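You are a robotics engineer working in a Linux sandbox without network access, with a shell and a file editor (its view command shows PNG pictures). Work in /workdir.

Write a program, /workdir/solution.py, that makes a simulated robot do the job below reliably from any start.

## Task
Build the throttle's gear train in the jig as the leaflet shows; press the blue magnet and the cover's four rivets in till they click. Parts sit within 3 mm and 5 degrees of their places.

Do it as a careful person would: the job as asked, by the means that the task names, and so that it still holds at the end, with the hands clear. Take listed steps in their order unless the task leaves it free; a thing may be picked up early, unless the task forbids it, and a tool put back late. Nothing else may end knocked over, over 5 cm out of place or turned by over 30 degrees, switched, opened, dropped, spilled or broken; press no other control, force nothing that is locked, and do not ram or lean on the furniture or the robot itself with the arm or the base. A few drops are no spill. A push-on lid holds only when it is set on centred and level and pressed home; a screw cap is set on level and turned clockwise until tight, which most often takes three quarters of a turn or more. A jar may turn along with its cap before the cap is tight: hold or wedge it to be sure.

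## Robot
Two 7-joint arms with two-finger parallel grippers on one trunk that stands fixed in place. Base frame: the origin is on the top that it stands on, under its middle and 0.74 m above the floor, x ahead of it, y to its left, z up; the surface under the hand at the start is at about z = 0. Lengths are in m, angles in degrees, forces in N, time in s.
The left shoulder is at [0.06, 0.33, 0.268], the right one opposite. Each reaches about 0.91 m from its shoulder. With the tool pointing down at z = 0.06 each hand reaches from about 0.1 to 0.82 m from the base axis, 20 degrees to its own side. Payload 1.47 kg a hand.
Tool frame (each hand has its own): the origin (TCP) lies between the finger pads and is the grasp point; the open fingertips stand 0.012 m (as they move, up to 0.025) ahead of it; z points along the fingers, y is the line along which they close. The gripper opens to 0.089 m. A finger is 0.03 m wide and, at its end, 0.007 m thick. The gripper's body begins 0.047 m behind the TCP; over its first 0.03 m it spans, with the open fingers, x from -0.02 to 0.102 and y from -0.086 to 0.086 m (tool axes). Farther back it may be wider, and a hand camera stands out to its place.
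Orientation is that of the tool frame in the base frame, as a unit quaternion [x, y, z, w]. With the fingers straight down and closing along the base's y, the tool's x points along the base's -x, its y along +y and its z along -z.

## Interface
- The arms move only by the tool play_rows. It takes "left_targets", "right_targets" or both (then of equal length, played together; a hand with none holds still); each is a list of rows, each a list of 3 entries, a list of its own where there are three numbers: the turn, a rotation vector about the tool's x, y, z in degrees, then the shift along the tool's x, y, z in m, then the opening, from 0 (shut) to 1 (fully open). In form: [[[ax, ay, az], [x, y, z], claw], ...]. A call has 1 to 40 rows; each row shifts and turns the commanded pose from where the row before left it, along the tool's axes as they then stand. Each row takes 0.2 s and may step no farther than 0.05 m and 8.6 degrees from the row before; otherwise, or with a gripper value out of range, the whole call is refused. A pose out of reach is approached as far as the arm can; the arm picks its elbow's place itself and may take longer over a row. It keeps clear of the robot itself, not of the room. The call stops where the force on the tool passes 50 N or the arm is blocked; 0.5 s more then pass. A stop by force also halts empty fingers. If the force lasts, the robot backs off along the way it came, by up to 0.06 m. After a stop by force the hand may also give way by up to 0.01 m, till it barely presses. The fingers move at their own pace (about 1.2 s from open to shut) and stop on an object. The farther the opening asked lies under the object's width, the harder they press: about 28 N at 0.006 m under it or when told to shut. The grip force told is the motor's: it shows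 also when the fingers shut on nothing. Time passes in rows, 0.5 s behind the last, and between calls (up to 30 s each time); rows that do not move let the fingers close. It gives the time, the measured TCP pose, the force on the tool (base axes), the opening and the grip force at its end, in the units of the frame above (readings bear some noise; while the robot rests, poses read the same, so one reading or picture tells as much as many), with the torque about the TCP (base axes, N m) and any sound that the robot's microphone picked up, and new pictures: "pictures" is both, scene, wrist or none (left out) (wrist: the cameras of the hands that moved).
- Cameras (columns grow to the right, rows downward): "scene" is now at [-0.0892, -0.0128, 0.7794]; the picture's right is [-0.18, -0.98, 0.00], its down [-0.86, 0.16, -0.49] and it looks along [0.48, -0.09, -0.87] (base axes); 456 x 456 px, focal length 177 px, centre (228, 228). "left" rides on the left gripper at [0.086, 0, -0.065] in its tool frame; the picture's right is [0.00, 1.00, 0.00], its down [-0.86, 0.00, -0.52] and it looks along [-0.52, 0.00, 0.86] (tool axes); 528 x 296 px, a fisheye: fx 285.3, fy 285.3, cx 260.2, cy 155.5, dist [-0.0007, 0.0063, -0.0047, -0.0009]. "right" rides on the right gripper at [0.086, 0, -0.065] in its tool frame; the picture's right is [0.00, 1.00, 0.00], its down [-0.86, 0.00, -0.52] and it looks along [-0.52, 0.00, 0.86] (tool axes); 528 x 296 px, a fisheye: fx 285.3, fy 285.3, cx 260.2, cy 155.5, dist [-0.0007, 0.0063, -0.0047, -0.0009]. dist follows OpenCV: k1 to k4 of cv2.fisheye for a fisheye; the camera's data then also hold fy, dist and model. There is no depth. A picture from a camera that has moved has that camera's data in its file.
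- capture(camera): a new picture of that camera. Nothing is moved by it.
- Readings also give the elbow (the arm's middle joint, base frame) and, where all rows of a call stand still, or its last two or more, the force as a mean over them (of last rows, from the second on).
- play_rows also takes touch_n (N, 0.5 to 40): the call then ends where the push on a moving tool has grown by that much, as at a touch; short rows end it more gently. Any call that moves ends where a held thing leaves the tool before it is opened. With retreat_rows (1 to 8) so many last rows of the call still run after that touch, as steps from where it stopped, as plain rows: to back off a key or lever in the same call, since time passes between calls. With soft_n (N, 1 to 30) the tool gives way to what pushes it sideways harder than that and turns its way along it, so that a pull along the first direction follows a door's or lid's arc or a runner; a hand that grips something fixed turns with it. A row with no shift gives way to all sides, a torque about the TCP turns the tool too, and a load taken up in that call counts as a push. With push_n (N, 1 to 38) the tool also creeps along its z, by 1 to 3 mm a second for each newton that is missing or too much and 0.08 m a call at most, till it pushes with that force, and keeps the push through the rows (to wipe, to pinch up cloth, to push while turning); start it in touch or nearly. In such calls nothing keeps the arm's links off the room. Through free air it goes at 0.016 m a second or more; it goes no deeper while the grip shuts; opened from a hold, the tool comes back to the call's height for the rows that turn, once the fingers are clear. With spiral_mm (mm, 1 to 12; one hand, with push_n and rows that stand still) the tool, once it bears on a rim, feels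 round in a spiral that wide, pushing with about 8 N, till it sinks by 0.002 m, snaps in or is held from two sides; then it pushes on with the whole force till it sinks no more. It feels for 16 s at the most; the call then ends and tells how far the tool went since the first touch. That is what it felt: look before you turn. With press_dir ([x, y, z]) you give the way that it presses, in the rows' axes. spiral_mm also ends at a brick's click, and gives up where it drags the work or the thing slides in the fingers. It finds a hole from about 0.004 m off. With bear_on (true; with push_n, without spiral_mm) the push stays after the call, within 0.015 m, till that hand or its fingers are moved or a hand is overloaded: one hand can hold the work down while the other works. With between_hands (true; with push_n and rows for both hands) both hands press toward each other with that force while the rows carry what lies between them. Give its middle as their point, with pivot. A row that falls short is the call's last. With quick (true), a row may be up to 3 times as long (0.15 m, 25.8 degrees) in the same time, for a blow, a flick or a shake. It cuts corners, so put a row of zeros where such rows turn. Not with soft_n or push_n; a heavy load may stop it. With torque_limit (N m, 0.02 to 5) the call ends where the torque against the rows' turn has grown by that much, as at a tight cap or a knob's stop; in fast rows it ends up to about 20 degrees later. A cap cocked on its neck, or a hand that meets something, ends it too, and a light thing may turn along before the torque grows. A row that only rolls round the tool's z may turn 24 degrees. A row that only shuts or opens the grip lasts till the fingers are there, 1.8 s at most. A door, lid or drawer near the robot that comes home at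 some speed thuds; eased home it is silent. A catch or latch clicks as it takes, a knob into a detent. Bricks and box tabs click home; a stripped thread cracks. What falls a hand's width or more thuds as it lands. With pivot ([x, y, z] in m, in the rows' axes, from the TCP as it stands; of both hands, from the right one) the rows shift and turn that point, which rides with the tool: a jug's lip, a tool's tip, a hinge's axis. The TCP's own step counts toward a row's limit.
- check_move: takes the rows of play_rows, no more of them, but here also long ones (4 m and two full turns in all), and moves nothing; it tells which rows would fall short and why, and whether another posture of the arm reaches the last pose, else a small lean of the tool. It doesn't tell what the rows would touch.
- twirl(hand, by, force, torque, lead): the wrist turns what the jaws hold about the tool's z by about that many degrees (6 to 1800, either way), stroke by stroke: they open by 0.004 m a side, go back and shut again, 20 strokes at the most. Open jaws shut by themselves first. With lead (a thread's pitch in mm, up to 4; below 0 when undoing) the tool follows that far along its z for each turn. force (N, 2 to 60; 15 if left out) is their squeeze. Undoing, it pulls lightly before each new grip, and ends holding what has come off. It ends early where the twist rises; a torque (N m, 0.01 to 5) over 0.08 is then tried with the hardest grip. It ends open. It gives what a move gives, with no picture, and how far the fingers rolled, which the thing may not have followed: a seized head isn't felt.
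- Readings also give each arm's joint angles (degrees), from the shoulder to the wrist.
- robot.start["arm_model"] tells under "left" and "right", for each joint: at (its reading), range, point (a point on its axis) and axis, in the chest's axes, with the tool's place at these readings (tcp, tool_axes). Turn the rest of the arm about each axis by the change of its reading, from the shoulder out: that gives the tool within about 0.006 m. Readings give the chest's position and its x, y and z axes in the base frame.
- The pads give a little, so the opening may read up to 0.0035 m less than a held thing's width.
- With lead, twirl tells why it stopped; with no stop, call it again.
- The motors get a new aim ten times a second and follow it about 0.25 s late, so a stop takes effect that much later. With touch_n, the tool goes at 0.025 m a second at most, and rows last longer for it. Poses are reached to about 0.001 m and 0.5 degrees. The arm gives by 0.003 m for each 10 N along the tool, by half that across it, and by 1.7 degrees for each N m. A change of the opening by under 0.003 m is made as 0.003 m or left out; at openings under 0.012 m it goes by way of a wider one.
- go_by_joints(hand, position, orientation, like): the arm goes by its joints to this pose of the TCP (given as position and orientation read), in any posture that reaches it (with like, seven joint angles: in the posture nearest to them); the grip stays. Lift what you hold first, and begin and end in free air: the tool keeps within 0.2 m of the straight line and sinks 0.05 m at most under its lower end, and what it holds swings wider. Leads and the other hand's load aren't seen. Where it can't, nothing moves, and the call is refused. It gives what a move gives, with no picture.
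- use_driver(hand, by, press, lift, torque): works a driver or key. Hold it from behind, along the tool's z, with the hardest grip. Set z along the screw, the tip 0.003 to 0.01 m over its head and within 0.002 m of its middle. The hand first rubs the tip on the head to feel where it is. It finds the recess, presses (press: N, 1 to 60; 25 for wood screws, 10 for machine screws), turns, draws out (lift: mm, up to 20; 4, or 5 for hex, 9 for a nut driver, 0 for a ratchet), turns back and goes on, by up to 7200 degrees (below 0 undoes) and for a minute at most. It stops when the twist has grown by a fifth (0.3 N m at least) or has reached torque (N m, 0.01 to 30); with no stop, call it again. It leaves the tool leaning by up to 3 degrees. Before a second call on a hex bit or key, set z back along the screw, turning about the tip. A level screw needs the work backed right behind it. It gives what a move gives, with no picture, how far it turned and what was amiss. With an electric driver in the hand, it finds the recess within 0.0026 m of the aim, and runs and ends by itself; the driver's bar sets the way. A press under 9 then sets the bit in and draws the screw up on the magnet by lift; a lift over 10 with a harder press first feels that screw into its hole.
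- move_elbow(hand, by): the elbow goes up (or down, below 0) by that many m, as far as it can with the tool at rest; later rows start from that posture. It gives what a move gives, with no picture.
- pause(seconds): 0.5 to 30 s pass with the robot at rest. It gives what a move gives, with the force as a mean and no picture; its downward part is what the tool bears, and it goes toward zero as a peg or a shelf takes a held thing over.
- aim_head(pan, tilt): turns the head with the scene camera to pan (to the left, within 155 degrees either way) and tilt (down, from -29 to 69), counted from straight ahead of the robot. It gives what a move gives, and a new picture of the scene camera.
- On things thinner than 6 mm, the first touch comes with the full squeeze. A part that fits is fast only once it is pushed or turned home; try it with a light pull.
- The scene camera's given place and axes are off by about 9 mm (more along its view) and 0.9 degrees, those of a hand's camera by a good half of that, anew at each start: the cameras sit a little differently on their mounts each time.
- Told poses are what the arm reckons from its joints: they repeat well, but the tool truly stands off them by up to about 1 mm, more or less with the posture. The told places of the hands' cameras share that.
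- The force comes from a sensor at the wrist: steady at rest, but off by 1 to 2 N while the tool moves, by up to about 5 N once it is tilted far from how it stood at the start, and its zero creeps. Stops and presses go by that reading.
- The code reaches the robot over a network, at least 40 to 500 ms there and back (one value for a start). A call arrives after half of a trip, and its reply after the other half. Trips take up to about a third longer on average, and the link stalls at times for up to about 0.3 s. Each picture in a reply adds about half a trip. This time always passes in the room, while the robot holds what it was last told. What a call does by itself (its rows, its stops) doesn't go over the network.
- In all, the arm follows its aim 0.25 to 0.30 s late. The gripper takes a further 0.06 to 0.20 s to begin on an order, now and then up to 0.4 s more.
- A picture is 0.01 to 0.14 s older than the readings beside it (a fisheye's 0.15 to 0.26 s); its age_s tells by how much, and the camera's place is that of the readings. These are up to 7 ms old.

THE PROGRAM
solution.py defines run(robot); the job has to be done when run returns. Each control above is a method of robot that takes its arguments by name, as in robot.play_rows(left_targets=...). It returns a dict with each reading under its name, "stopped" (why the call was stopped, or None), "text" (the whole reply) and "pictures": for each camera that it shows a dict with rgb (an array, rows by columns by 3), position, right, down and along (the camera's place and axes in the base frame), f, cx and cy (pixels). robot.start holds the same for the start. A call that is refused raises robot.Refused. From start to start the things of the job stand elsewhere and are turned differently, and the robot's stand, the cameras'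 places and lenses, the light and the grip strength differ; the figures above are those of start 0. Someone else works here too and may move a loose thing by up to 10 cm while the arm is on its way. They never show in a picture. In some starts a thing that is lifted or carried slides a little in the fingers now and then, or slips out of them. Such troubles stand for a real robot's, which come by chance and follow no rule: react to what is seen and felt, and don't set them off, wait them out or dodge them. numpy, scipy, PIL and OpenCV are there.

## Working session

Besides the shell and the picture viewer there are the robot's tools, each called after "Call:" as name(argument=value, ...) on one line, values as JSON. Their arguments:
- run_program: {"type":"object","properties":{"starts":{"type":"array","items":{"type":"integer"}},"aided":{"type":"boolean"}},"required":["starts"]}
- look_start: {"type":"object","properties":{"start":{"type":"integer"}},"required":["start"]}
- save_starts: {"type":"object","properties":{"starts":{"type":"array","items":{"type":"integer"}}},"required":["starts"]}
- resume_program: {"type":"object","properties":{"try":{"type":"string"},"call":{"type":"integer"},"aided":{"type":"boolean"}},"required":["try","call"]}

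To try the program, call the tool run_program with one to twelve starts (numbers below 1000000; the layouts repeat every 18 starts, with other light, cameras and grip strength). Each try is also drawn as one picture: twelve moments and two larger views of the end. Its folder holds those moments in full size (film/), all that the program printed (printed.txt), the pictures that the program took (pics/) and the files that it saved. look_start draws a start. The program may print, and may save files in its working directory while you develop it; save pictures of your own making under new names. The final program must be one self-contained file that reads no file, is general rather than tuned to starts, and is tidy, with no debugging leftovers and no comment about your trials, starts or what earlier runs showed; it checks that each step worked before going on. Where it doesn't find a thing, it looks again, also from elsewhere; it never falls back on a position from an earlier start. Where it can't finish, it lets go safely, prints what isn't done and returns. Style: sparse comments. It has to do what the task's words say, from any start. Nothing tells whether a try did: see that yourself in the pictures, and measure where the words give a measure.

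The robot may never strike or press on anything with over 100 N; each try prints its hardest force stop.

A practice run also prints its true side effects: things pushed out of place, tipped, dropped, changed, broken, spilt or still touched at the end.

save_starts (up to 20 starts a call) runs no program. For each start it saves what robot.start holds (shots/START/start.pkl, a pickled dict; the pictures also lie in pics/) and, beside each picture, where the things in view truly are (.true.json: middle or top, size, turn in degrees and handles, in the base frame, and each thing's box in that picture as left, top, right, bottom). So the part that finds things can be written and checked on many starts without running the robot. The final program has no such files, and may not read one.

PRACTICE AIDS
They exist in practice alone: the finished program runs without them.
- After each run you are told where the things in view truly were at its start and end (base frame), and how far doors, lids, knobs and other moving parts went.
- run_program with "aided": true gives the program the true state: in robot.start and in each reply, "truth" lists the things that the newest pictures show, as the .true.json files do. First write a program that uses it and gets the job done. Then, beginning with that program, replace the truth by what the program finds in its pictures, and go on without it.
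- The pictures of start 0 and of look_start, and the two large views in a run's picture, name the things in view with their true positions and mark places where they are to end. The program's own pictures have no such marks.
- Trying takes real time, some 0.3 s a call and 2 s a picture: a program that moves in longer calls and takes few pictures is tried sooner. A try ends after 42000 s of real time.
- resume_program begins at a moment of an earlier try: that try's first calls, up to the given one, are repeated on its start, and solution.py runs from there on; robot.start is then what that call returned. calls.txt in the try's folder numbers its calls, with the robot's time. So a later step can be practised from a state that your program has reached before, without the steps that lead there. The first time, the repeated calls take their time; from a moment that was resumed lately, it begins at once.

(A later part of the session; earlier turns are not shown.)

```bash
cd /workdir && cat src/a_core.py src/b_cell.py
```

```text
"""Assembles the throttle's gear train: motor, axle, spring, gear, magnet, idler, cover, rivets."""
from itertools import product

import cv2
import numpy as np
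from scipy import ndimage as ndi
from scipy.optimize import least_squares
from scipy.sparse.csgraph import dijkstra
from scipy.spatial import cKDTree
from scipy.spatial.transform import Rotation as Rot

MM = 1e-3
UP = np.array([0.0, 0.0, 1.0])
HANDS = ('left', 'right')


class Trouble(Exception):
    """A step did not work and may be tried again."""


class Refusal(Trouble):
    """The robot would not make a move."""


# ---------------------------------------------------------------- geometry

def mm(*v):
    return np.array(v, float) * MM


def unit(v):
    v = np.asarray(v, float)
    return v / (np.linalg.norm(v, axis=-1, keepdims=True) + 1e-12)


def norm(v):
    return float(np.linalg.norm(v))


def turn(axis, degrees):
    return Rot.from_rotvec(unit(axis) * np.radians(degrees)).as_matrix()


def angle(a, b):
    return float(np.degrees(np.arccos(np.clip(unit(a) @ unit(b), -1, 1))))


def heading(v):
    return float(np.degrees(np.arctan2(v[1], v[0])))


def swing(a, b):
    """The shortest rotation that takes direction a to direction b."""
    axis = np.cross(a, b)
    if norm(axis) < 1e-9:
        axis = np.cross(a, [0.6, 0.8, 0.0])
    return turn(axis, angle(a, b))


class Pose:
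    def __init__(self, p=(0, 0, 0), R=np.eye(3)):
        self.p, self.R = np.array(p, float), np.array(R, float)

    def __matmul__(self, other):
        if isinstance(other, Pose):
            return Pose(self.p + self.R @ other.p, self.R @ other.R)
        return np.asarray(other, float) @ self.R.T + self.p

    def inv(self):
        return Pose(-self.R.T @ self.p, self.R.T)

    def moved(self, shift):
        return Pose(self.p + shift, self.R)

    def turned(self, R, about):
        return Pose(about + R @ (self.p - about), R @ self.R)

    def angle_to(self, other):
        return float(np.degrees(Rot.from_matrix(self.R.T @ other.R).magnitude()))

    @property
    def axis(self):
        return self.R[:, 2]


def flat(x, y, yaw=0.0, z=0.0):
    return Pose([x, y, z], turn(UP, yaw))


def tool_axes(yaw, pitch=0.0, roll=0.0):
    """Fingers down at zero; with pitch they point away from the camera's side."""
    return turn(UP, yaw) @ turn([0, 1, 0], -pitch) @ turn([1, 0, 0], roll) @ np.diag([-1.0, 1.0, -1.0])


def ring(centre, radius, n=24):
    a = np.arange(n) * 2 * np.pi / n
    out = np.stack([np.cos(a), np.sin(a), 0 * a], -1)
    return np.asarray(centre) + radius * out, out


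def prism(x, y, z0, z1, hx=0.0, hy=0.0, r=0.0, yaw=0.0):
    """An upright box of half sides hx, hy, grown sideways by r; all in mm."""
    return Pose(mm(x, y, (z0 + z1) / 2), turn(UP, yaw)), mm(hx, hy, (z1 - z0) / 2, r)


def placed(pose, prisms):
    return [(pose @ frame, size) for frame, size in prisms]


def distance(prisms, points, radii=0.0, reach=0.05):
    """Signed distance of each ball to the nearest prism, exact up to reach."""
    shape = points.shape[:-1]
    pts = points.reshape(-1, 3)
    rad = np.broadcast_to(radii, shape).reshape(-1)
    best = np.full(len(pts), reach)
    for frame, size in prisms:
        off = pts - frame.p
        near = np.flatnonzero(np.einsum('ij,ij->i', off, off) < (norm(size[:3]) + size[3] + rad + reach) ** 2)
        if len(near):
            q = np.abs(off[near] @ frame.R) - size[:3]
            side = np.hypot(*np.maximum(q[:, :2], 0).T) + np.minimum(q[:, :2].max(1), 0) - size[3]
            d = np.hypot(np.maximum(side, 0), np.maximum(q[:, 2], 0)) + np.minimum(np.maximum(side, q[:, 2]), 0)
            best[near] = np.minimum(best[near], d - rad[near])
    return best.reshape(shape)


def hidden(prisms, eye, points, gap=1.5 * MM):
    """Tells for each point whether a prism stands between it and the eye."""
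    out = np.zeros(len(points), bool)
    length = np.linalg.norm(eye - points, axis=1)
    for frame, size in prisms:
        o = (points - frame.p) @ frame.R
        d = unit(eye - points) @ frame.R
        d[np.abs(d) < 1e-9] = 1e-9
        half = size[:3] + [size[3], size[3], 0]
        a, b = (-half - o) / d, (half - o) / d
        t0 = np.maximum(np.minimum(a, b).max(1), gap)
        t1 = np.minimum(np.maximum(a, b).min(1), length)
        hit = np.flatnonzero((t0 < t1) & ~out)
        if len(hit) and size[3] > 0:
            t = t0[hit, None] + (t1 - t0)[hit, None] * np.linspace(0, 1, 15)
            q = np.abs(o[hit, None, :2] + t[..., None] * d[hit, None, :2]) - size[:2]
            hit = hit[(np.linalg.norm(np.maximum(q, 0), axis=-1) < size[3]).any(1)]
        out[hit] = True
    return out


# ---------------------------------------------------------------- cameras

class View:
    """A picture; the error of the camera's mount is shared with the arm and refined there."""

    def __init__(self, picture, mount, tool=None, width=None):
        self.rgb = picture['rgb']
        self.focal = np.array([picture['f'], picture.get('fy', picture['f'])])
        self.centre = np.array([picture['cx'], picture['cy']])
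        self.dist = picture.get('dist')
        axes = np.array([picture['right'], picture['down'], picture['along']]).T
        self.told = Pose(picture['position'], Rot.from_matrix(axes).as_matrix())
        self.mount, self.tool, self.width = mount, tool, width
        self.shades = None
        self.size = np.array(self.rgb.shape[1::-1])
        self.grey = self.rgb.mean(2, dtype=np.float32)
        self.light = np.log(self.grey + 10)

    def pose(self, error=None):
        e = self.mount if error is None else error
        return self.told @ Pose(e[:3], Rot.from_rotvec(e[3:]).as_matrix())

    @property
    def eye(self):
        return self.told @ self.mount[:3]

    def _stretch(self, t):
        if self.dist is None:
            return np.tan(t) / t
        k, t2 = self.dist, t * t
        return 1 + t2 * (k[0] + t2 * (k[1] + t2 * (k[2] + t2 * k[3])))

    def project(self, points, error=None):
        q = self.pose(error).inv() @ points
        r = np.hypot(q[..., 0], q[..., 1]) + 1e-12
        t = np.arctan2(r, q[..., 2])
        return q[..., :2] * (t * self._stretch(np.minimum(t, 1.3)) / r)[..., None] * self.focal + self.centre

    def rays(self, uv):
        xy = (np.asarray(uv, float) - self.centre) / self.focal
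        td = np.linalg.norm(xy, axis=-1, keepdims=True) + 1e-12
        t = td
        for _ in range(4):
            t = td / self._stretch(t)
        return np.concatenate([np.sin(t) * xy / td, np.cos(t)], -1) @ self.pose().R.T

    def on_level(self, uv, z):
        d = self.rays(uv)
        return self.eye + d * (z - self.eye[2]) / np.minimum(d[..., 2:], -1e-3)

    def inside(self, uv, border=3):
        return ((uv > border) & (uv < self.size - 1 - border)).all(-1)

    def sample(self, image, points):
        uv = self.project(points).astype(np.float32)
        return cv2.remap(image, uv[..., 0], uv[..., 1], cv2.INTER_LINEAR)

    def edges(self, image, uv, normal, reach):
        """Where the image rises most steeply along each normal, and how steeply."""
        s = np.arange(-reach - 0.75, reach + 0.76, 0.25)
        q = (uv[:, None] + s[:, None] * normal[:, None])
        v = ndi.map_coordinates(ndi.spline_filter(image, output=np.float32), [q[..., 1], q[..., 0]],
                                prefilter=False, mode='nearest')
        g = v[:, 4:] - v[:, :-4]
        i, k = g[:, 1:-1].argmax(1) + 1, np.arange(len(uv))
        a, b, c = g[k, i - 1], g[k, i], g[k, i + 1]
        off = s[i + 2] + 0.25 * np.clip(0.5 * (a - c) / np.minimum(a - 2 * b + c, -1e-9), -1, 1)
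        return uv + off[:, None] * normal, b * ((b >= a) & (b >= c) & self.inside(uv))

    def normals(self, points, along, outward):
        uv = self.project(points)
        t = self.project(points + 1e-4 * along) - uv
        n = unit(np.stack([t[:, 1], -t[:, 0]], -1))
        return uv, n * np.sign(((self.project(points + 1e-4 * outward) - uv) * n).sum(1))[:, None]


def plane_grid(pose, half_x, half_y, step):
    x, y = np.meshgrid(np.arange(-half_x, half_x + step / 2, step),
                       np.arange(-half_y, half_y + step / 2, step), indexing='ij')
    return pose @ np.stack([x, y, 0 * x], -1)


# ---------------------------------------------------------------- the arm

FULL_OPEN = 0.0888
CAMERA = Pose([0.086, 0, -0.065], [[0, -0.857, -0.516], [1, 0, 0], [0, -0.516, 0.857]])


def tip_reach(width):
    """How far the fingertips stand ahead of the TCP at this opening."""
    return MM * float(np.interp(width / MM, [0, 8, 18, 27, 40, 53, 71, 89],
                                [24.4, 25.0, 25.2, 25.0, 24.2, 22.6, 18.5, 12.3]))


def finger_prisms(width):
    w, tip = width / MM / 2, tip_reach(width) / MM
    return [prism(0, s * (w + t / 2), tip - back, tip - front, 15, t / 2)
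            for s in (-1, 1) for t, front, back in ((6.5, 0, 10), (12.5, 10, 37), (18, 37, 60))]


def hand_balls(width):
    """Balls (x, y, z, radius) that stand for the gripper, in the tool frame."""
    w, tip = width / MM / 2, tip_reach(width) / MM
    knee = np.array([np.interp(2 * w, [0, 35, 89], v) for v in ([48, 62, 80], [-44, -49, -67])])
    balls = []
    for s in (-1, 1):
        for x in np.linspace(-13.5, 13.5, 9):
            balls += [(x, s * (w + y), tip - z, 1.5) for y in (1.5, 5) for z in (1.5, 5, 8.5)]
        for x in np.linspace(-12, 12, 5):
            balls += [(x, s * (w + y), tip - z, 3) for y in (3, 9.5) for z in (13, 19, 25, 31, 37)]
        root = np.array([w + 9, tip - 42])
        for f in np.linspace(0, 1, 6):
            y, z = root + f * (knee - root)
            balls += [(0, s * y, z, 8)] + [(x, s * ((w + 6) * (1 - f) + 18 * f), root[1] - f * 25, 7) for x in (-8, 8)]
        balls += [(0, s * (knee[0] + 50) / 2, (knee[1] - 85) / 2, 8)]
    for z, hx in ((-55, 13), (-68, 16), (-85, 20), (-105, 24), (-125, 27), (-145, 29)):
        balls += [(x, y, z, 11) for x in (-hx, 0, hx) for y in np.linspace(-45, 45, 7)]
    balls += [(x, y, z, 13) for x, z in ((84, -72), (97, -66), (103, -80), (90, -86)) for y in (-5, 5)]
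    balls += [(x, 0, -120 + 0.66 * (x - 37), 11) for x in (45, 60, 75)]
    balls += [(x, y, -51, 6.5) for x in (-17, 17) for y in np.linspace(-48, 48, 13)]
    balls += [(x, y, z, 7) for x in (-51, -43, -35) for y in (-12.5, -4, 4, 12.5) for z in (-84, -94, -104, -115)]
    balls += [(0, 0, z, 44) for z in (-175, -205, -235, -262)] + [(0, y, -165, 14) for y in (-50, 50)]
    return np.array(balls) * MM


class Chain:
    """Kinematics of one arm, for many postures at once."""

    def __init__(self, start, hand):
        model = start['arm_model'][hand]
        chest = Pose(start['chest position'], np.array(start['chest axes']).T)
        self.rest, self.limits = np.array(model['at']), np.array(model['range'])
        self.points, self.axes = chest @ model['point'], unit(np.array(model['axis']) @ chest.R.T)
        self.tool = chest @ Pose(model['tcp'], Rot.from_matrix(np.array(model['tool_axes']).T).as_matrix())
        self.cross = np.cross(np.eye(3), self.axes[:, None])
        self.shoulder = self.points[0]

    def forward(self, q):
        a = np.radians(np.atleast_2d(q) - self.rest)[..., None, None]
        steps = np.eye(3) + np.sin(a) * self.cross + (1 - np.cos(a)) * (self.cross @ self.cross)
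        R, t = np.broadcast_to(np.eye(3), (len(a), 3, 3)), np.zeros((len(a), 3))
        points, axes = [], []
        for i in range(7):
            points.append(R @ self.points[i] + t)
            axes.append(R @ self.axes[i])
            R = R @ steps[:, i]
            t = points[-1] - R @ self.points[i]
        return R @ self.tool.p + t, R @ self.tool.R, np.stack(points, 1), np.stack(axes, 1)

    def pose(self, q):
        p, R, _, _ = self.forward(q)
        return Pose(p[0], R[0])

    def solve(self, poses, seeds, rounds=30):
        """Joint angles for the poses, the third joint held near its seed, and their strain."""
        goal_p, goal_R = np.array([x.p for x in poses]), np.array([x.R for x in poses])
        q = np.array(seeds, float)
        third = q[:, 2].copy()
        for k in range(rounds):
            p, R, points, axes = self.forward(q)
            error = np.hstack([goal_p - p, 0.3 * Rot.from_matrix(goal_R @ R.transpose(0, 2, 1)).as_rotvec()])
            J = np.concatenate([np.cross(axes, p[:, None] - points), 0.3 * axes], 2)
            inverse = J @ np.linalg.inv(J.transpose(0, 2, 1) @ J + 1e-4 * np.eye(6))
            pull = np.zeros_like(q)
            if k < rounds - 6:
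                pull[:, 2] = 0.6 * (third - q[:, 2])
            step = pull + (inverse @ (np.degrees(error) - (pull[:, None] @ J)[:, 0])[..., None])[..., 0]
            q += step * np.minimum(1, 30 / (np.abs(step).max(1, keepdims=True) + 1e-9))
        q[:, 0::2] = (q[:, 0::2] + 180) % 360 - 180
        return q, np.where(np.linalg.norm(error, axis=1) < 3e-4, self.strain(q), np.inf)

    def strain(self, q):
        """Low for an easy posture with the elbow up, infinite at a joint's limit or with the wrist at the shoulder."""
        room = np.minimum(q - self.limits[:, 0], self.limits[:, 1] - q)
        tight = (np.maximum(0, 1 - room / [50, 30, 50, 15, 40, 30, 55]) ** 2).sum(1)
        cost = 3 * tight + (q[:, 2] / 70) ** 2 + (q[:, 4] / 130) ** 2 + np.maximum(0, 1 - q[:, 3] / 50) ** 2 * 6
        cost += 5 * np.maximum(0, 1 - np.abs(q[:, 5]) / 25) ** 2 + 0.6 * (q[:, 5] < 0)
        folded = q[:, 3] > 171.5 - 6 * np.abs(np.sin(np.radians(q[:, 4])))
        return np.where((room > [8, 6, 8, 3, 8, 6, 8]).all(1) & ~folded, cost, np.inf)

    def postures(self, poses):
        """For each pose a few postures and their strains."""
        options = [(0, 0, 50), (45, 0, 50), (-45, 0, 50), (0, 100, 60), (0, -100, 60), (0, 0, -40)]
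        seeds = []
        for pose in poses:
            wrist = pose.p - 0.25 * pose.axis - self.shoulder
            first = heading(wrist) * np.sign(self.axes[0, 2])
            seeds += [[first, 0, third, 130, fifth, sixth, 0] for third, fifth, sixth in options]
        seeds = np.array(seeds, float)
        goals = [pose for pose in poses for _ in options]
        _, R, _, axes = self.forward(seeds)
        want = np.array([g.R[:, 1] for g in goals])
        seeds[:, 6] = np.degrees(np.arctan2((np.cross(R[:, :, 1], want) * axes[:, 6]).sum(1),
                                            (R[:, :, 1] * want).sum(1)))
        q, cost = self.solve(goals, seeds)
        return q.reshape(len(poses), -1, 7), cost.reshape(len(poses), -1)

    def link_balls(self, q):
        """Centres of balls along upper arm, forearm and wrist, and their radii."""
        p, R, points, axes = self.forward(q)
        shoulder, elbow, wrist = points[:, 1], points[:, 3], points[:, 5]
        flange = p - 0.25 * R[:, :, 2]
        bend = wrist + axes[:, 4] * (((elbow - wrist) * axes[:, 4]).sum(1, keepdims=True) * 0.65)
        runs = [(shoulder, elbow, 5, 0.075), (elbow, bend, 3, 0.07), (bend, wrist, 5, 0.052), (wrist, flange, 3, 0.05)]
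< truncated lines 352-422 >
...aim.R
            if self.line(Pose(self.aim.p + miss * (1 if norm(miss) > 1.2 * MM else 0.7), R))['stopped']:
                raise Trouble('the hand met something')
        if norm(goal.p - self.pose.p) > 2.5 * MM:
            raise Trouble('a pose is out of reach')
        if norm(self.aim.p - self.pose.p) > 1.5 * MM or self.aim.angle_to(self.pose) > 1:
            self.aim = self.pose

    def swing_to(self, q, halvings=2):
        goal = self.chain.pose(q)
        try:
            reply = self.call('go_by_joints', hand=self.hand, position=(goal.p - self.offset).tolist(),
                              orientation=Rot.from_matrix(goal.R).as_quat().tolist(), like=[float(v) for v in q])
        except Refusal:
            if not halvings:
                raise
            self.swing_to((self.joints + q) / 2, halvings - 1)
            return self.swing_to(q, halvings - 1)
        self.aim = self.pose if reply['stopped'] else goal
        if reply['stopped'] or norm(self.pose.p - goal.p) > 5 * MM:
            self.aim = self.pose
            raise Trouble('the arm did not get there')

    def grip(self, width):
        self.opening = width
        return self.play([self.row()])

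    def look(self):
        picture = self.call('capture', camera=self.hand)['pictures'][self.hand]
        return View(dict(picture, position=picture['position'] + self.offset), self.mount, self.pose, self.width)

    def correct(self, shift):
        """Takes account of the tool standing off its told place by that much."""
        self.offset += shift
        self.chain.points += shift
        self.chain.tool, self.aim = self.chain.tool.moved(shift), self.aim.moved(shift)
# ---------------------------------------------------------------- the things of the job

# The jig's frame lies on the bench under the throttle shaft; its y runs to the motor's pocket.
FLOOR, POST_TOP, BOSS_TOP, SHAFT_TOP = 77, 99, 85, 114
AXLE_Y, MOTOR_Y = 36, 62
POSTS = [(-52.15, 0), (-43.15, MOTOR_Y), (43.15, MOTOR_Y), (52.15, 0)]
JIG_HOLES = [(x, y, POST_TOP, 3.28) for x, y in POSTS] + [(0, AXLE_Y, BOSS_TOP, 3.2), (0, MOTOR_Y, FLOOR, 15.3)]


def egg(z0, z1, big, small):
    """The housing's outline: round at both ends and tapered between them."""
    slope = np.degrees(np.arcsin((big - small) / MOTOR_Y))
    half = MOTOR_Y / 2 * np.cos(np.radians(slope))
    return ([prism(0, 0, z0, z1, r=big), prism(0, MOTOR_Y, z0, z1, r=small)]
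            + [prism(s * (big - small) / 2, MOTOR_Y / 2, z0, z1, 0, half, small, s * slope) for s in (-1, 1)])


def wall(z0, z1, big, small):
    """A thin wall along that outline."""
    corners = ([(big * np.cos(a), big * np.sin(a)) for a in np.radians(np.linspace(172, 368, 7))]
               + [(small * np.cos(a), MOTOR_Y + small * np.sin(a)) for a in np.radians(np.linspace(8, 172, 5))])
    pairs = zip(np.array(corners), np.roll(corners, -1, 0))
    return [prism(*(a + b) / 2, z0, z1, norm(b - a) / 2, 0, 1.4, heading(b - a)) for a, b in pairs]


JIG = (egg(68, FLOOR, 37, 28) + wall(FLOOR, 83, 31.5, 22.5)
       + [prism(x, y, 70, POST_TOP, r=6.5) for x, y in POSTS]
       + [prism(0, y, 70, FLOOR, abs(x), 0, 8.5) for x, y in POSTS[:2]]
       + [prism(0, 0, FLOOR, SHAFT_TOP, r=4.3), prism(0, 0, FLOOR, 87, r=11.3),
          prism(0, AXLE_Y, FLOOR, BOSS_TOP, r=5.5), prism(0, MOTOR_Y, 12, 70, r=20),
          prism(0, 0, 12, 70, 52, 26), prism(54, 0, 12, 58, 7, 46), prism(0, 28, 0, 11, 65, 85)]
       + [prism(x, y, 11, 18, r=6) for x in (-55, 55) for y in (-47, 103)])
MAST = [prism(0, 0, 0, 60, r=52), prism(10, 0, 40, 106, 63, 27), prism(-30, 0, 0, 800, 45, 5, 18)]
SIGN_FRAME = [prism(585, 0, 270, 1200, 200, 1200)]
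UNSEEN = [prism(420, 0, 0, 268, 180, 700), prism(100, 0, 0, 95, 300, 500)]


class Cell:
    """Both arms and what is known to stand around them."""

    def __init__(self, robot):
        self.readings = dict(robot.start)
        self.arms = {hand: Arm(robot, hand, self.readings) for hand in HANDS}
        self.jig = None
        self.fixtures = {}
        self.unseen = []
        self.parts = []
        self.views = []

    def other(self, arm):
        return self.arms['left' if arm.hand == 'right' else 'right']

    @property
    def clicks(self):
        return sum(arm.clicks for arm in self.arms.values())

    def part(self, name):
        """A part of that kind that is still to be fitted, if possible one whose place is known."""
        return min((part for part in self.parts if part.name == name and not part.fitted), key=lambda part: part.missing)

    def solids(self, without=()):
        out = MAST + [p for prisms in self.fixtures.values() for p in prisms]
        for part in self.parts:
            if part.pose is not None and part not in without:
                out = out + part.prisms()
        return out

    def supports(self):
        return self.solids([part for part in self.parts if not part.fitted])

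    def obstacles(self, without=()):
        return self.solids(without) + self.unseen

    def bases(self, margin=0):
        return [prism(*arm.chain.shoulder[:2] / MM, 0, top, r=radius) for arm in self.arms.values()
                for top, radius in ((200, 64), (135, 64 + margin))]

    def hand_room(self, poses, width, without=()):
        """The gripper's least distance from the things around it, for each pose."""
        balls = hand_balls(width)
        points = np.array([pose @ balls[:, :3] for pose in poses])
        room = distance(self.obstacles(without) + self.bases(21), points, balls[:, 3], 0.02)
        return np.minimum(room, points[..., 2] - balls[:, 3]).min(1)

    def arm_room(self, arm, q, other_q=None):
        """The least distance of the arm's links from the things and of all of it from the robot."""
        links, radii = arm.chain.link_balls(q)
        room = np.minimum(distance(self.obstacles(), links, radii), links[..., 2] - radii).min(1)
        p, R, _, _ = arm.chain.forward(q)
        coarse = mm((0, 0, 0, 35), (0, 35, -60, 45), (0, -35, -60, 45), (0, 0, -120, 58), (90, 0, -78, 28),
                    (0, 0, -190, 45))
        hand = p[:, None] + coarse[:, :3] @ R.transpose(0, 2, 1)
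        mine, my_radii = np.concatenate([links, hand], 1), np.r_[radii, coarse[:, 3]]

        def gap(a, ra, b, rb):
            return (np.linalg.norm(a[:, :, None] - b[:, None], axis=-1) - ra[:, None] - rb).min((1, 2))

        other = self.other(arm)
        other_q = other.joints if other_q is None else other_q
        theirs = np.vstack([other.chain.link_balls(other_q)[0][0], other.chain.pose(other_q) @ coarse[:, :3],
                            other.chain.shoulder])
        room = np.minimum(room, gap(mine, my_radii, theirs[None], np.r_[my_radii, 0.095]) - 0.05)
        own = np.concatenate([np.broadcast_to(arm.chain.shoulder, (len(p), 1, 3)), links[:, :5]], 1)
        room = np.minimum(room, gap(mine[:, 12:], my_radii[12:], own, np.r_[0.095, radii[:5]]) + 0.01)
        room = np.minimum(room, gap(hand, coarse[:, 3], links[:, 6:11], radii[6:11]) + 0.01)
        room = np.minimum(room, distance(self.bases(24), hand[:, 1:], coarse[1:, 3]).min(1))
        return np.minimum(room, distance(self.bases(), links[:, 8:], radii[8:]).min(1) + 0.01)

    def tool_room(self, arm, poses):
        """The least distance of the gripper and what it holds from the things around, for each pose."""
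        room = self.hand_room(poses, arm.width)
        if arm.held:
            outline = arm.held.grasp @ arm.held.outline()
            points = np.array([pose @ outline for pose in poses])
            room = np.minimum(room, np.minimum(distance(self.solids(), points), points[..., 2]).min(1))
        return room

    def swing_room(self, arm, q0, q1):
        q = np.linspace(q0, q1, int(np.abs(q1 - q0).max() / 3) + 3)
        poses = [Pose(p, R) for p, R in zip(*arm.chain.forward(q)[:2])]
        return np.minimum(self.tool_room(arm, poses), self.arm_room(arm, q) + 0.01)

    def ladder(self, arm, q):
        """The posture and others with the hand ever higher over the same spot."""
        rungs, pose = [q], arm.chain.pose(q)
        for rise in (0.025, 0.055, 0.09, 0.14, 0.22):
            high, cost = arm.chain.solve([pose.moved(UP * rise)], rungs[-1:], 16)
            if np.isfinite(cost[0]) and np.abs(high[0] - rungs[-1]).max() < 40:
                rungs.append(high[0])
        return rungs

    def home(self, arm, near, outward=0.0, ahead=0.3):
        """A posture with the hand high in front of the shoulder."""
        side = np.sign(arm.chain.shoulder[1])
        spot = arm.chain.shoulder + turn(UP, side * outward) @ [ahead, 0, 0.08]
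        q, cost = arm.chain.postures([Pose(spot, tool_axes(yaw)) for yaw in range(0, 360, 30)])
        q, cost = q[:, 0], cost[:, 0]
        return q[np.argmin(cost + np.abs(q[:, 6] - near[6]) / 90)]

    def route(self, arm, goal):
        """The postures to pass on the shortest free way to the goal, or None."""
        def free(a, b):
            room = self.swing_room(arm, a, b)
            return room.min() > min(0.015, 0.8 * room[0] - 0.5 * MM, 0.8 * room[-1] - 0.5 * MM, room[0], room[-1]) - 1e-4

        start = arm.joints
        if free(start, goal):
            return [goal]
        nodes = self.ladder(arm, start) + self.ladder(arm, goal)[::-1]
        homes = [self.home(arm, near, *where) for near in (start, goal) for where in ((0, 0.3), (-35, 0.3), (0, 0.2))]
        nodes = np.array(nodes[:1] + homes + arm.trail + nodes[1:])
        rooms = [self.swing_room(arm, q, q)[0] for q in nodes]
        cost = 40 + np.abs(nodes[:, None] - nodes).max(2)
        bad = [k for k, room in enumerate(rooms[1:-1], 1) if room < min(0.004, rooms[0], rooms[-1])]
        cost[bad], cost[:, bad], cost[0, -1], good = np.inf, np.inf, np.inf, set()
        while True:
            before = dijkstra(cost, indices=0, return_predecessors=True)[1]
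            if before[-1] < 0:
                return None
            path = [len(nodes) - 1]
            while path[0]:
                path.insert(0, before[path[0]])
            for a, b in zip(path, path[1:]):
                if (a, b) not in good and not free(nodes[a], nodes[b]):
                    cost[a, b] = np.inf
                    break
                good.add((a, b))
            else:
                return list(nodes[path[1:]])

    def travel(self, arm, goal):
        """Brings the arm to a posture; the other arm makes way."""
        self.park(self.other(arm))
        self.follow(arm, goal)

    def follow(self, arm, goal):
        stops = self.route(arm, goal)
        if stops is None:
            raise Trouble('no free way for the arm')
        arm.trail = arm.trail[-4:] + [arm.joints] + stops
        while stops:
            q = np.linspace(arm.joints, stops[0], 9)
            p = arm.chain.forward(q)[0]
            bow = np.linalg.norm(p - np.linspace(p[0], p[-1], 9), axis=1).max()
            if bow > 0.12 or p[:, 2].min() < min(p[0, 2], p[-1, 2]) - 0.03:
                stops.insert(0, q[4])
            elif np.abs(q[-1] - q[0]).max() > 0.3:
                arm.swing_to(stops.pop(0))
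            else:
                stops.pop(0)

    def parking(self, arm):
        """A posture as far out to the arm's own side as the sign's frame allows."""
        if arm.parking is None:
            for outward in (-30, -15, 0, 15, 30, 45, 60):
                q = self.home(arm, np.zeros(7), outward, 0.27)
                links, radii = arm.chain.link_balls(q)
                if arm.parking is not None and distance(self.fixtures['sign'], links, radii).min() < 0.025:
                    break
                arm.parking = q
        return arm.parking

    def park(self, arm):
        goal = self.parking(arm)
        if np.abs(arm.joints - goal).max() > 5:
            self.follow(arm, goal)

    def ranked(self, arm, poses, extra):
        """Safe postures for the poses, best first, as (cost, index of the pose, joint angles)."""
        q, cost = arm.chain.postures(poses)
        index, option = np.nonzero(np.isfinite(cost))
        if not len(index):
            return []
        q = q[index, option]
        room = self.arm_room(arm, q, self.parking(self.other(arm)))
        cost = (cost[index, option] + np.asarray(extra)[index] + np.maximum(0, 0.03 - room) * 60
                + np.abs(q - arm.joints).max(1) / 400 + (np.maximum(0, q[:, 0] - 35) / 35) ** 2)
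        return [(cost[k], index[k], q[k]) for k in np.argsort(cost) if room[k] > 0.005]

    def sight(self, view_or_pose, points, width, without=()):
        """Tells for each point whether the fingers and the known things leave it in sight."""
        if isinstance(view_or_pose, View):
            tool, eye = view_or_pose.tool, view_or_pose.eye
        else:
            tool, eye = view_or_pose, view_or_pose @ CAMERA.p
        fingers = [(frame, size + mm(2, 2, 2, 0)) for frame, size in finger_prisms(width)]
        return ~hidden(self.solids(without) + placed(tool, fingers), eye, points)

    def look(self, arm):
        self.views = self.views[-15:] + [arm.look()]
        return self.views[-1]

    def viewpoints(self, arm, target, stances, avoid, without):
        """Postures that centre the camera on the target; a stance is (distance, slant, cost)."""
        poses, extra = [], []
        for away, slant, cost in stances:
            for yaw in range(0, 360, 30):
                R = tool_axes(yaw, slant - 31)
                eye = target - R @ CAMERA.axis * away
                poses.append(Pose(eye - R @ CAMERA.p, R))
                extra.append(cost + sum(max(0, 1 - angle(eye - target, e - target) / 45) * 6 for e in avoid))
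        keep = np.flatnonzero(self.hand_room(poses, arm.width) > 0.012)
        around = ring(target, 0.008, 6)[0]
        parked = np.abs(arm.joints - self.parking(arm)).max() < 5
        extra = [extra[k] + 1.0 * parked + 8 * (~self.sight(poses[k], around, arm.width, without)).mean() for k in keep]
        ranked = self.ranked(arm, [poses[k] for k in keep], extra) if len(keep) else []
        return [(cost, arm, q) for cost, _, q in ranked[:3]]

    def look_at(self, target, away, slants=(0,), arms=None, avoid=(), without=()):
        """Takes a picture centred on the target, from another side than the given eyes."""
        plans = []
        for stances in ([(away, slant, 0.3 * k) for k, slant in enumerate(slants)],
                        [(away + more, slant, 1.5 + 20 * more) for more in (0, 0.07) for slant in (-45, -25, 10, 45)]):
            if min([plan[0] for plan in plans], default=np.inf) > 4:
                for arm in arms or self.arms.values():
                    plans += self.viewpoints(arm, target, stances, avoid, without)
        for _, arm, q in sorted(plans, key=lambda plan: plan[0]):
            try:
                self.travel(arm, q)
                return self.look(arm)
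            except Trouble as trouble:
                print('looking:', trouble)
        raise Trouble('no place to look from')
```

```bash
cd /workdir && sed -n 348,425p src/a_core.py
```

```text
        shoulder, elbow, wrist = points[:, 1], points[:, 3], points[:, 5]
        flange = p - 0.25 * R[:, :, 2]
        bend = wrist + axes[:, 4] * (((elbow - wrist) * axes[:, 4]).sum(1, keepdims=True) * 0.65)
        runs = [(shoulder, elbow, 5, 0.075), (elbow, bend, 3, 0.07), (bend, wrist, 5, 0.052), (wrist, flange, 3, 0.05)]
        centres = [a + f * (b - a) for a, b, n, _ in runs for f in np.linspace(0, 1, n + 1)[1:]]
        centres += [wrist + s * 0.035 * axes[:, 5] for s in (-1, 1)]
        return np.stack(centres, 1), np.array([r for _, _, n, r in runs for _ in range(n)] + [0.05, 0.05])


class Arm:
    def __init__(self, robot, hand, readings):
        self.robot, self.hand, self.readings = robot, hand, readings
        self.chain = Chain(robot.start, hand)
        self.mount, self.offset = np.zeros(6), np.zeros(3)
        self.aim = self.pose
        self.opening = self.width
        self.held = self.parking = self.jig = None
        self.clicks, self.trail = 0, []

    def read(self, name):
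        return np.array(self.readings[f'{self.hand}_{name}'], float)

    @property
    def pose(self):
        return Pose(self.read('position') + self.offset, Rot.from_quat(self.read('orientation')).as_matrix())

    @property
    def joints(self):
        return self.read('joint angles')

    @property
    def width(self):
        return float(self.read('gripper_width'))

    @property
    def force(self):
        return self.read('contact_force')

    def call(self, control, **arguments):
        try:
            reply = getattr(self.robot, control)(**arguments)
        except self.robot.Refused as refusal:
            raise Refusal(f'a move was refused: {refusal}')
        self.readings.update(reply)
        self.clicks += any('snap' in line or 'click' in line for line in reply['text'].split('\n') if 'heard' in line)
        return reply

    def play(self, rows, **options):
        return self.call('play_rows', **{f'{self.hand}_targets': rows}, **options)

    def row(self, rotation=(0, 0, 0), shift=(0, 0, 0)):
        return [[float(v) for v in rotation], [float(v) for v in shift], min(1.0, self.opening / FULL_OPEN)]

    def line(self, goal, step=0.03, **options):
        """Moves the tool straight to the goal."""
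        start = self.aim
        rotation = Rot.from_matrix(start.R.T @ goal.R).as_rotvec()
        n = int(np.clip(np.ceil(max(norm(goal.p - start.p) / step, np.degrees(norm(rotation)) / 7)), 1, 40))
        rows = [self.row(np.degrees(rotation) / n,
                         (goal.p - start.p) / n @ start.R @ Rot.from_rotvec(rotation * i / n).as_matrix())
                for i in range(n)]
        reply = self.play(rows, **options)
        self.aim = self.pose if reply['stopped'] else goal
        return reply

    def settle(self, goal, within=0.6 * MM, tries=3):
        """Moves in free air till the measured pose is the goal."""
        if norm(goal.p - self.aim.p) > 2 * MM or goal.angle_to(self.aim) > 1:
            if self.line(goal)['stopped']:
                raise Trouble('the hand met something')
        for _ in range(tries):
            miss, askew = goal.p - self.pose.p, self.pose.angle_to(goal) > 0.6
            if norm(miss * [1, 1, 0.5]) < within and not askew:
                break
            R = goal.R @ self.pose.R.T @ self.aim.R if askew else self.aim.R
            if self.line(Pose(self.aim.p + miss * (1 if norm(miss) > 1.2 * MM else 0.7), R))['stopped']:
                raise Trouble('the hand met something')
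        if norm(goal.p - self.pose.p) > 2.5 * MM:
```

```bash
cd /workdir && cat src/c_jig.py src/d_parts.py
```

```text
# ---------------------------------------------------------------- finding the jig

def patch(prisms, z, step, without=(), grow=0.0):
    """Points at height z (mm) over the prisms' footprint."""
    def under(solids):
        level = [(Pose(frame.p * [1, 1, 0], frame.R), size) for frame, size in solids]
        return distance(level, points, reach=0.1)

    points = plane_grid(Pose(), 0.16, 0.16, step * MM).reshape(-1, 3)
    keep = under(prisms) < grow * MM
    if without:
        keep &= under(without) > 0
    return points[keep] + UP * z * MM


def match(terms, around, half, step, yaws, rises=(0.0,)):
    """Slides and turns a pattern over the bench; a term is ([(view, image)], level points, weight)."""
    reach = int(max(np.linalg.norm(points[:, :2], axis=1).max() for _, points, _ in terms) / step) + 2
    n = np.ceil(np.broadcast_to(half, 2) / step).astype(int)
    best = (-np.inf, None)
    for rise in rises:
        levels = [plane_grid(around.moved(UP * (points[0, 2] + rise)), *(n + reach) * step, step) for _, points, _ in terms]
        maps = [sum(view.sample(image, level) for view, image in term[0]) for term, level in zip(terms, levels)]
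        for yaw in yaws:
            score = 0
            for image, (_, points, weight) in zip(maps, terms):
                cells = np.rint((points @ turn(UP, yaw).T)[:, :2] / step).astype(int) + reach
                kernel = np.zeros((2 * reach + 1,) * 2, np.float32)
                np.add.at(kernel, tuple(cells.T), weight / len(points))
                score = score + cv2.matchTemplate(image, kernel, cv2.TM_CCORR)
            at = np.array(np.unravel_index(score.argmax(), score.shape))
            if score.max() > best[0]:
                best = (float(score.max()), around @ flat(*(at - n) * step, yaw, rise))
    return best


def bench_maps(view, around):
    """How much each pixel looks like the blue mat, and how much lighter than the mat it is."""
    points = plane_grid(around, 0.25, 0.4, 0.01)
    seen = view.inside(view.project(points))
    r, _, b = view.rgb.astype(np.float32).transpose(2, 0, 1)
    blueness = (b - r) / (b + r + 10)
    blue, light = (view.sample(image, points)[seen] for image in (blueness, view.light))
    mat = blue >= np.percentile(blue, 50)
    return (np.clip(blueness / np.median(blue[mat]) * 2.5 - 0.7, 0, 1).astype(np.float32),
            np.clip((view.light - np.median(light[mat])) / 0.4, -1, 1).astype(np.float32))


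def find_jig(view, around, half, step, yaws):
    """The jig's rough pose: a light housing with a dark pocket over a dark plate on the mat."""
    blue, light = bench_maps(view, around)
    eye = around.inv() @ view.eye
    pocket = [prism(0, MOTOR_Y, 0, 1, r=13)]
    housing = patch(egg(0, 1, 34, 25), FLOOR + 3, step / MM, [prism(0, MOTOR_Y, 0, 1, r=17)])
    plate = patch([prism(0, 28, 0, 1, 62, 82)], 11.5, step / MM)
    mat = patch([prism(0, 28, 0, 1, 82, 102)], 0, step / MM, [prism(0, 28, 0, 1, 68, 88)])
    plate, mat = (points[~hidden(JIG, eye, points)] for points in (plate, mat))
    terms = [(blue, mat, 1), (blue, housing, -0.5), (blue, plate, -0.5), (light, housing, 0.6),
             (light, plate, -0.3), (light, patch(pocket, FLOOR, step / MM), -0.3)]
    return match([([(view, image)], points, weight) for image, points, weight in terms], around, half, step, yaws)


def find_holes(view, jig):
    """The jig's pose that lays the pattern of its small holes over the picture."""
    terms = []
    for z in (POST_TOP, BOSS_TOP):
        centres = [mm(x, y, z) for x, y, top, _ in JIG_HOLES if top == z]
        for radii, weight in (((0.7, 2), -1), ((4.2, 5.2), 1)):
            points = np.vstack([ring(c, r * MM, 12)[0] for c in centres for r in radii])
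            terms.append(([(view, view.light)], points, weight * len(centres) / 5))
    return match(terms, jig, 0.022, 0.7 * MM, np.arange(-3, 3.1, 1), np.arange(-15, 16, 5) * MM)


def hole_edges(view, jig, holes, reach, in_sight=None):
    """Rim points of the dark holes in the jig's frame, with their places and normals in the picture."""
    rings = [ring(mm(x, y, z), r * MM, 24 if r < 8 else 48) for x, y, z, r in holes]
    points, outward = (np.vstack(v) for v in zip(*rings))
    uv, normal = view.normals(jig @ points, np.cross(UP, outward) @ jig.R.T, outward @ jig.R.T)
    uv, strength = view.edges(view.grey, uv, normal, reach)
    keep = strength > 0.06 * ndi.map_coordinates(view.grey, (uv + 2 * normal).T[::-1], order=1) + 2
    if in_sight:
        keep &= in_sight(jig @ (points + UP * MM))
    return points[keep], uv[keep], normal[keep]


def calibrate(views, guesses, mount, jig):
    """Fits the camera's mount and the jig's pose to pictures of the jig's holes."""
    def unpack(x):
        return jig @ flat(x[0], x[1], np.degrees(x[2])), [x[3:9] + e for e in x[9:].reshape(-1, 6)]

    def residuals(x):
        pose, errors = unpack(x)
        out = [((view.project(pose @ points, e) - uv) * normal).sum(1) * 0.6
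               for view, e, (points, uv, normal) in zip(views, errors, seen)]
        return np.concatenate(out + [x[3:6] / 0.02, x[6:9] / 0.03, x[9:] / 0.0005])

    x = np.r_[np.zeros(3), mount, np.zeros(6 * len(views))]
    for reach in (2.5, 1.5):
        seen = [hole_edges(view, guess, JIG_HOLES, reach) for view, guess in zip(views, guesses)]
        fit = least_squares(residuals, x, loss='soft_l1', f_scale=0.3, x_scale=1e-3, max_nfev=40)
        x = fit.x
        pose, errors = unpack(x)
        mount[:] = x[3:9]
        guesses = [view.pose() @ view.pose(e).inv() @ pose for view, e in zip(views, errors)]
    return pose, guesses, float(np.median(np.abs(fit.fun))) / 0.6


def locate_station(cell):
    """Finds the jig with the head camera, which tells where the arms may go."""
    picture = cell.readings['pictures'].get('scene')
    for pan, tilt in ((0, 62), (-20, 58), (20, 58), (0, 50), (0, 68), (None, None)):
        if picture is not None:
            view = View(picture, np.zeros(6))
            _, rough = find_jig(view, flat(0.35, 0), (0.27, 0.45), 0.005, range(-80, 81, 6))
            score, jig = find_jig(view, rough, 0.03, 0.003, range(-12, 13, 2))
            if score > 1.45:
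                cell.jig, cell.unseen = jig, placed(jig, UNSEEN)
                cell.fixtures = {'jig': placed(jig, JIG), 'sign': placed(jig, SIGN_FRAME)}
                return
        if pan is None:
            raise Trouble('the jig was not found')
        for arm in cell.arms.values():
            aside = arm.chain.shoulder + [0.27, 0, 0.1]
            arm.line(Pose(aside, arm.pose.R))
        picture = cell.arms['left'].call('aim_head', pan=pan, tilt=tilt)['pictures']['scene']


def feel_level(cell, arm):
    """Touches one of the jig's posts; gives how much higher the fingertips stand than the arm tells."""
    tools = [Pose(cell.jig @ mm(x, y, POST_TOP + 4) + UP * tip_reach(0), tool_axes(yaw))
             for x, y in POSTS for yaw in range(0, 360, 30)]
    found = stations(cell, None, tools, np.zeros(len(tools)), 0.0, [0.0], 0.04, [arm])
    if not found:
        return 0.0
    tool = found[0].tool
    arm.grip(0)
    cell.travel(arm, found[0].posture)
    arm.settle(tool.moved(UP * 0.01))
    touched = arm.line(tool.moved(-UP * 0.011), 0.0015, touch_n=4)['stopped']
    rise = (tool.p - arm.pose.p)[2] - 4 * MM
    arm.line(tool.moved(UP * HOVER), 0.01)
    arm.grip(FULL_OPEN)
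    note('level', arm.hand, round(rise / MM, 1), bool(touched))
    return rise if touched and abs(rise) < 5 * MM else 0.0


def calibrate_hand(cell, arm):
    """Looks at the jig from above, with the wrist turned four ways, and from both sides."""
    arm.mount[:] = 0
    earlier = [view.eye for view in cell.views if view.mount is arm.mount]
    view = cell.look_at(cell.jig @ mm(0, 31, 90), 0.26, (0, 20) if earlier else (0,), [arm], earlier[-3:])
    _, jig = find_jig(view, cell.jig, 0.05, 0.002, range(-10, 11, 2))
    score, guess = find_holes(view, jig)
    if score < 0.35:
        raise Trouble("the jig's holes were not found")
    views, guesses = [view], [guess]
    jig, guesses, _ = calibrate(views, guesses, arm.mount, jig)
    plans = cell.ranked(arm, [Pose(jig @ mm(0, 31, 170), tool_axes(yaw)) for yaw in range(0, 360, 45)], np.zeros(8))
    if not plans:
        raise Trouble('the jig is out of reach')
    stops = [np.r_[plans[0][2][:6], last] for last in np.array([135, 45, -45, -135]) * np.copysign(1, arm.joints[6])]
    aside = [arm.chain.pose(stops[2]) @ Pose(mm(0, y, -20)) for y in (-120, 120)]
    q, strain = arm.chain.solve(aside, stops[2:3] * 2, 16)
    for q in stops + list(q[np.isfinite(strain)]):
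        try:
            cell.travel(arm, q)
        except Trouble:
            continue
        view = cell.look(arm)
        score, guess = find_holes(view, jig)
        if score > 0.35:
            views.append(view)
            guesses.append(guess)
    jig, guesses, miss = calibrate(views, guesses, arm.mount, jig)
    if len(views) < 4 or miss > 0.6:
        raise Trouble('the hand camera could not be calibrated')
    cell.jig, cell.fixtures['jig'] = jig, placed(jig, JIG)
    shift = UP * feel_level(cell, arm)
    arm.correct(shift)
    for view in views:
        view.told, view.tool = view.told.moved(shift), view.tool.moved(shift)
    cell.jig = arm.jig = calibrate(views, [guess.moved(shift) for guess in guesses], arm.mount, jig)[0]
# ---------------------------------------------------------------- the loose parts

# Round parts from the foot up, as they stand when fitted: (z0, z1, radius, colour) in mm.
PROFILES = {
    'motor': [(0, 2, 14.5, 'grey'), (2, 7, 14.5, 'black'), (7, 50, 14.5, 'grey'), (50, 64, 5.5, 'brass')],
    'axle': [(0, 46, 3, 'grey')],
    'spring': [(0, 12, 15.3, 'brass')],
    'gear': [(0, 7.5, 28, 'orange'), (7.5, 16, 9.7, 'orange')],
    'magnet': [(0, 13, 9.8, 'blue')],
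    'idler': [(0, 12, 6.9, 'ivory'), (12, 18, 20, 'ivory'), (18, 27, 7.2, 'ivory')],
    'rivet': [(0, 16, 2.9, 'red'), (16, 26, 7, 'red')],
}
BORES = {'spring': (12.9, 12.9), 'gear': (4, 4), 'magnet': (4, 6.5), 'idler': (2.2, 2.2)}
# How far the teeth show beyond each section's body.
TEETH = {'idler': (1.5, 1.7, -0.3)}
# Tilts at which a round part can lie on the bench, the usual one first.
RESTS = {'motor': (0, 90, 180), 'axle': (90, 0), 'spring': (0, 90), 'gear': (0, 180, 155), 'magnet': (0, 180, 90),
         'idler': (0, 42, 180, 147), 'rivet': (90, 76, 110, 180)}
PLAIN = ('white', 'ivory', 'grey', 'black')
EAR_TOP, COVER_TOP, PLUG_TOP, PLUG_Y = 25.5, 47, 69, 26
COVER = (egg(0, COVER_TOP, 36, 27) + [prism(0, PLUG_Y, COVER_TOP, PLUG_TOP, 9.5, 17)]
         + [prism(0, y, 22, EAR_TOP, abs(x), 0, 8.2) for x, y in POSTS[:2]])
HOLDER = [prism(40, 312.6, 0, 20, 25, 50), prism(40, 312.6, 0, 3, 25, 67)] + [prism(40, y, 3, 6, r=4) for y in (254, 371)]
RACK = [prism(-80, -202, 0, 20, 20, 78), prism(-80, -202, 0, 3, 20, 94)] + [prism(-80, y, 3, 6, r=4) for y in (-115, -289)]
AXLE_STAND, HOLDER_TOP = mm(41, 347.5, 6), 20
# Where each part goes, and the height of its foot as it first meets the jig, as it is let go and when it is home.
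SEATS = {'motor': ([(0, MOTOR_Y)], FLOOR, 44, 42), 'axle': ([(0, AXLE_Y)], BOSS_TOP, 72, 72),
         'spring': ([(0, 0)], SHAFT_TOP, 78, 78), 'gear': ([(0, 0)], SHAFT_TOP, 90, 90),
         'magnet': ([(0, 0)], SHAFT_TOP, 107, 106), 'idler': ([(0, AXLE_Y)], 118, 86, 86),
         'cover': ([(0, 0)], 119, 78, 78), 'rivet': (POSTS, 103.5, 97.5, 89)}
SNAPS = ('magnet', 'rivet')
# Where something stands out of a fitted part's middle: the opening that clears it and the height of the face to feel.
FACES = {'spring': (25.5, 12), 'gear': (26, 6.3), 'idler': (21, 18), 'cover': (46, 46.4)}
LEAFLET_SLOPE = Pose(mm(-94, 0, 0), turn([0, 1, 0], 29.3))
LEAFLET = placed(LEAFLET_SLOPE, [prism(38, y, 0, 303, 40, 43) for y in range(-172, 173, 86)])
BENCH = (-400, 430, -620, 690)


def circle(x, y, z, r, n=20):
    return ring(mm(x, y, z), r * MM / np.cos(np.pi / n) ** 0.6, n)[0]


def oblong(x, y, z, hx, hy):
    return mm(*[(x + i * hx, y + j * hy, z) for i in (-1, 1) for j in (-1, 1)])


class Part:
    """A part of round profile; its frame lies in the middle of its foot."""

    pose = grasp = last_seen = seat = hand = width = down = None
    fitted = racked = clicked = sought = False
    failures = decoys = ()
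    relaid = 0

    def __init__(self, name):
        self.name, self.profile = name, PROFILES[name]
        self.height = self.profile[-1][1]
        self.middle = mm(0, 0, self.height / 2)
        self.colours = list(dict.fromkeys(section[3] for section in reversed(self.profile)))
        self.shape = [prism(0, 0, z0, z1, r=r) for z0, z1, r, _ in self.profile]
        self.rims = [(circle(0, 0, z0, r + teeth), circle(0, 0, z1, r + teeth))
                     for (z0, z1, r, _), teeth in zip(self.profile, TEETH.get(name, (0,) * 4))]

    @property
    def missing(self):
        return self.pose is None and self.grasp is None

    def lose(self, near):
        self.pose = self.grasp = None
        self.fitted = self.racked = self.sought = False
        self.last_seen = near

    def prisms(self):
        return placed(self.pose, self.shape)

    def outline(self):
        return np.vstack([rim for pair in self.rims for rim in pair])

    def lowest(self, pose):
        sine = np.hypot(*pose.axis[:2])
        return pose.p[2] + MM * min(z * pose.axis[2] - r * sine for z0, z1, r, _ in self.profile for z in (z0, z1))

    def rests(self):
        poses = [Pose(R=turn(UP, yaw) @ turn([0, 1, 0], tilt)) for tilt in RESTS[self.name]
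                 for yaw in (range(0, 360, 24) if tilt % 180 else [0])]
        return [pose.moved(-UP * self.lowest(pose)) for pose in poses]

    def usual(self, pose):
        return abs(angle(pose.axis, UP) - RESTS[self.name][0]) < 3

    def faces(self, eye, up):
        """Convex patches (points, colour, amount) as seen from the eye, the hindmost first."""
        level, out = eye[2] / MM, []
        outward, sight = unit(self.rims[0][0] * [1, 1, 0]), unit(eye - self.middle)
        lit = (outward @ sight > 0) & ((2 * (outward @ sight)[:, None] * outward - sight) @ up > -0.25)
        for (z0, z1, _, colour), rims in sorted(zip(self.profile, self.rims),
                                                key=lambda s: -abs(level - (s[0][0] + s[0][1]) / 2)):
            out.append((np.vstack(rims), colour, {'grey': 0.35, 'ivory': 0.75}.get(colour, 1)))
            if colour in PLAIN and lit.sum() > 1:
                out.append((np.vstack([rim[lit] for rim in rims]), colour, 1))
            if not z0 < level < z1:
                out.append((rims[int(level > z0)], colour, 1))
        if self.name in BORES and not 0 < level < self.height:
            ends = [circle(0, 0, z, r) for z, r in zip((0, self.height), BORES[self.name])]
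            out.append((np.vstack(ends), 'through', 0) if self.name == 'spring' else (ends[int(level > 0)], None, 0))
        return out


class Cover(Part):
    """Its frame lies over the shaft, level with its lower edge."""

    def __init__(self):
        self.name, self.profile, self.colours = 'cover', None, ['black', 'white']
        self.height, self.middle, self.shape = PLUG_TOP, mm(0, PLUG_Y, 30), COVER
        self.rims = [np.vstack([circle(0, y, z, r, 32) for z in (0, COVER_TOP) for y, r in ((0, 36), (MOTOR_Y, 27))]),
                     np.vstack([oblong(0, PLUG_Y, z, 9.5, 17) for z in (COVER_TOP, PLUG_TOP)])]
        self.ears = [np.vstack([circle(f * x, y, z, 8.2, 14) for f in (0.6, 1) for z in (22, EAR_TOP)]) for x, y in POSTS]

    def outline(self):
        return np.vstack([self.rims[0][::2], self.rims[1]] + [ear[28::2] for ear in self.ears])

    def lowest(self, pose):
        return (pose @ self.outline())[:, 2].min()

    def rests(self):
        return [flat(0, 0, yaw) for yaw in range(0, 360, 15)]

    def usual(self, pose):
        return True

    def faces(self, eye, up):
        holes = [np.vstack([circle(x, y, z, 3.6, 12) for z in (22, EAR_TOP)]) for x, y in POSTS]
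        return ([(ear, 'black', 1) for ear in self.ears] + [(hole, 'through', 0) for hole in holes]
                + [(self.rims[0], 'black', 1), (oblong(0, -13.9, COVER_TOP, 9.5, 14.4), 'white', 0.85),
                   (self.rims[1], 'black', 1)])
```

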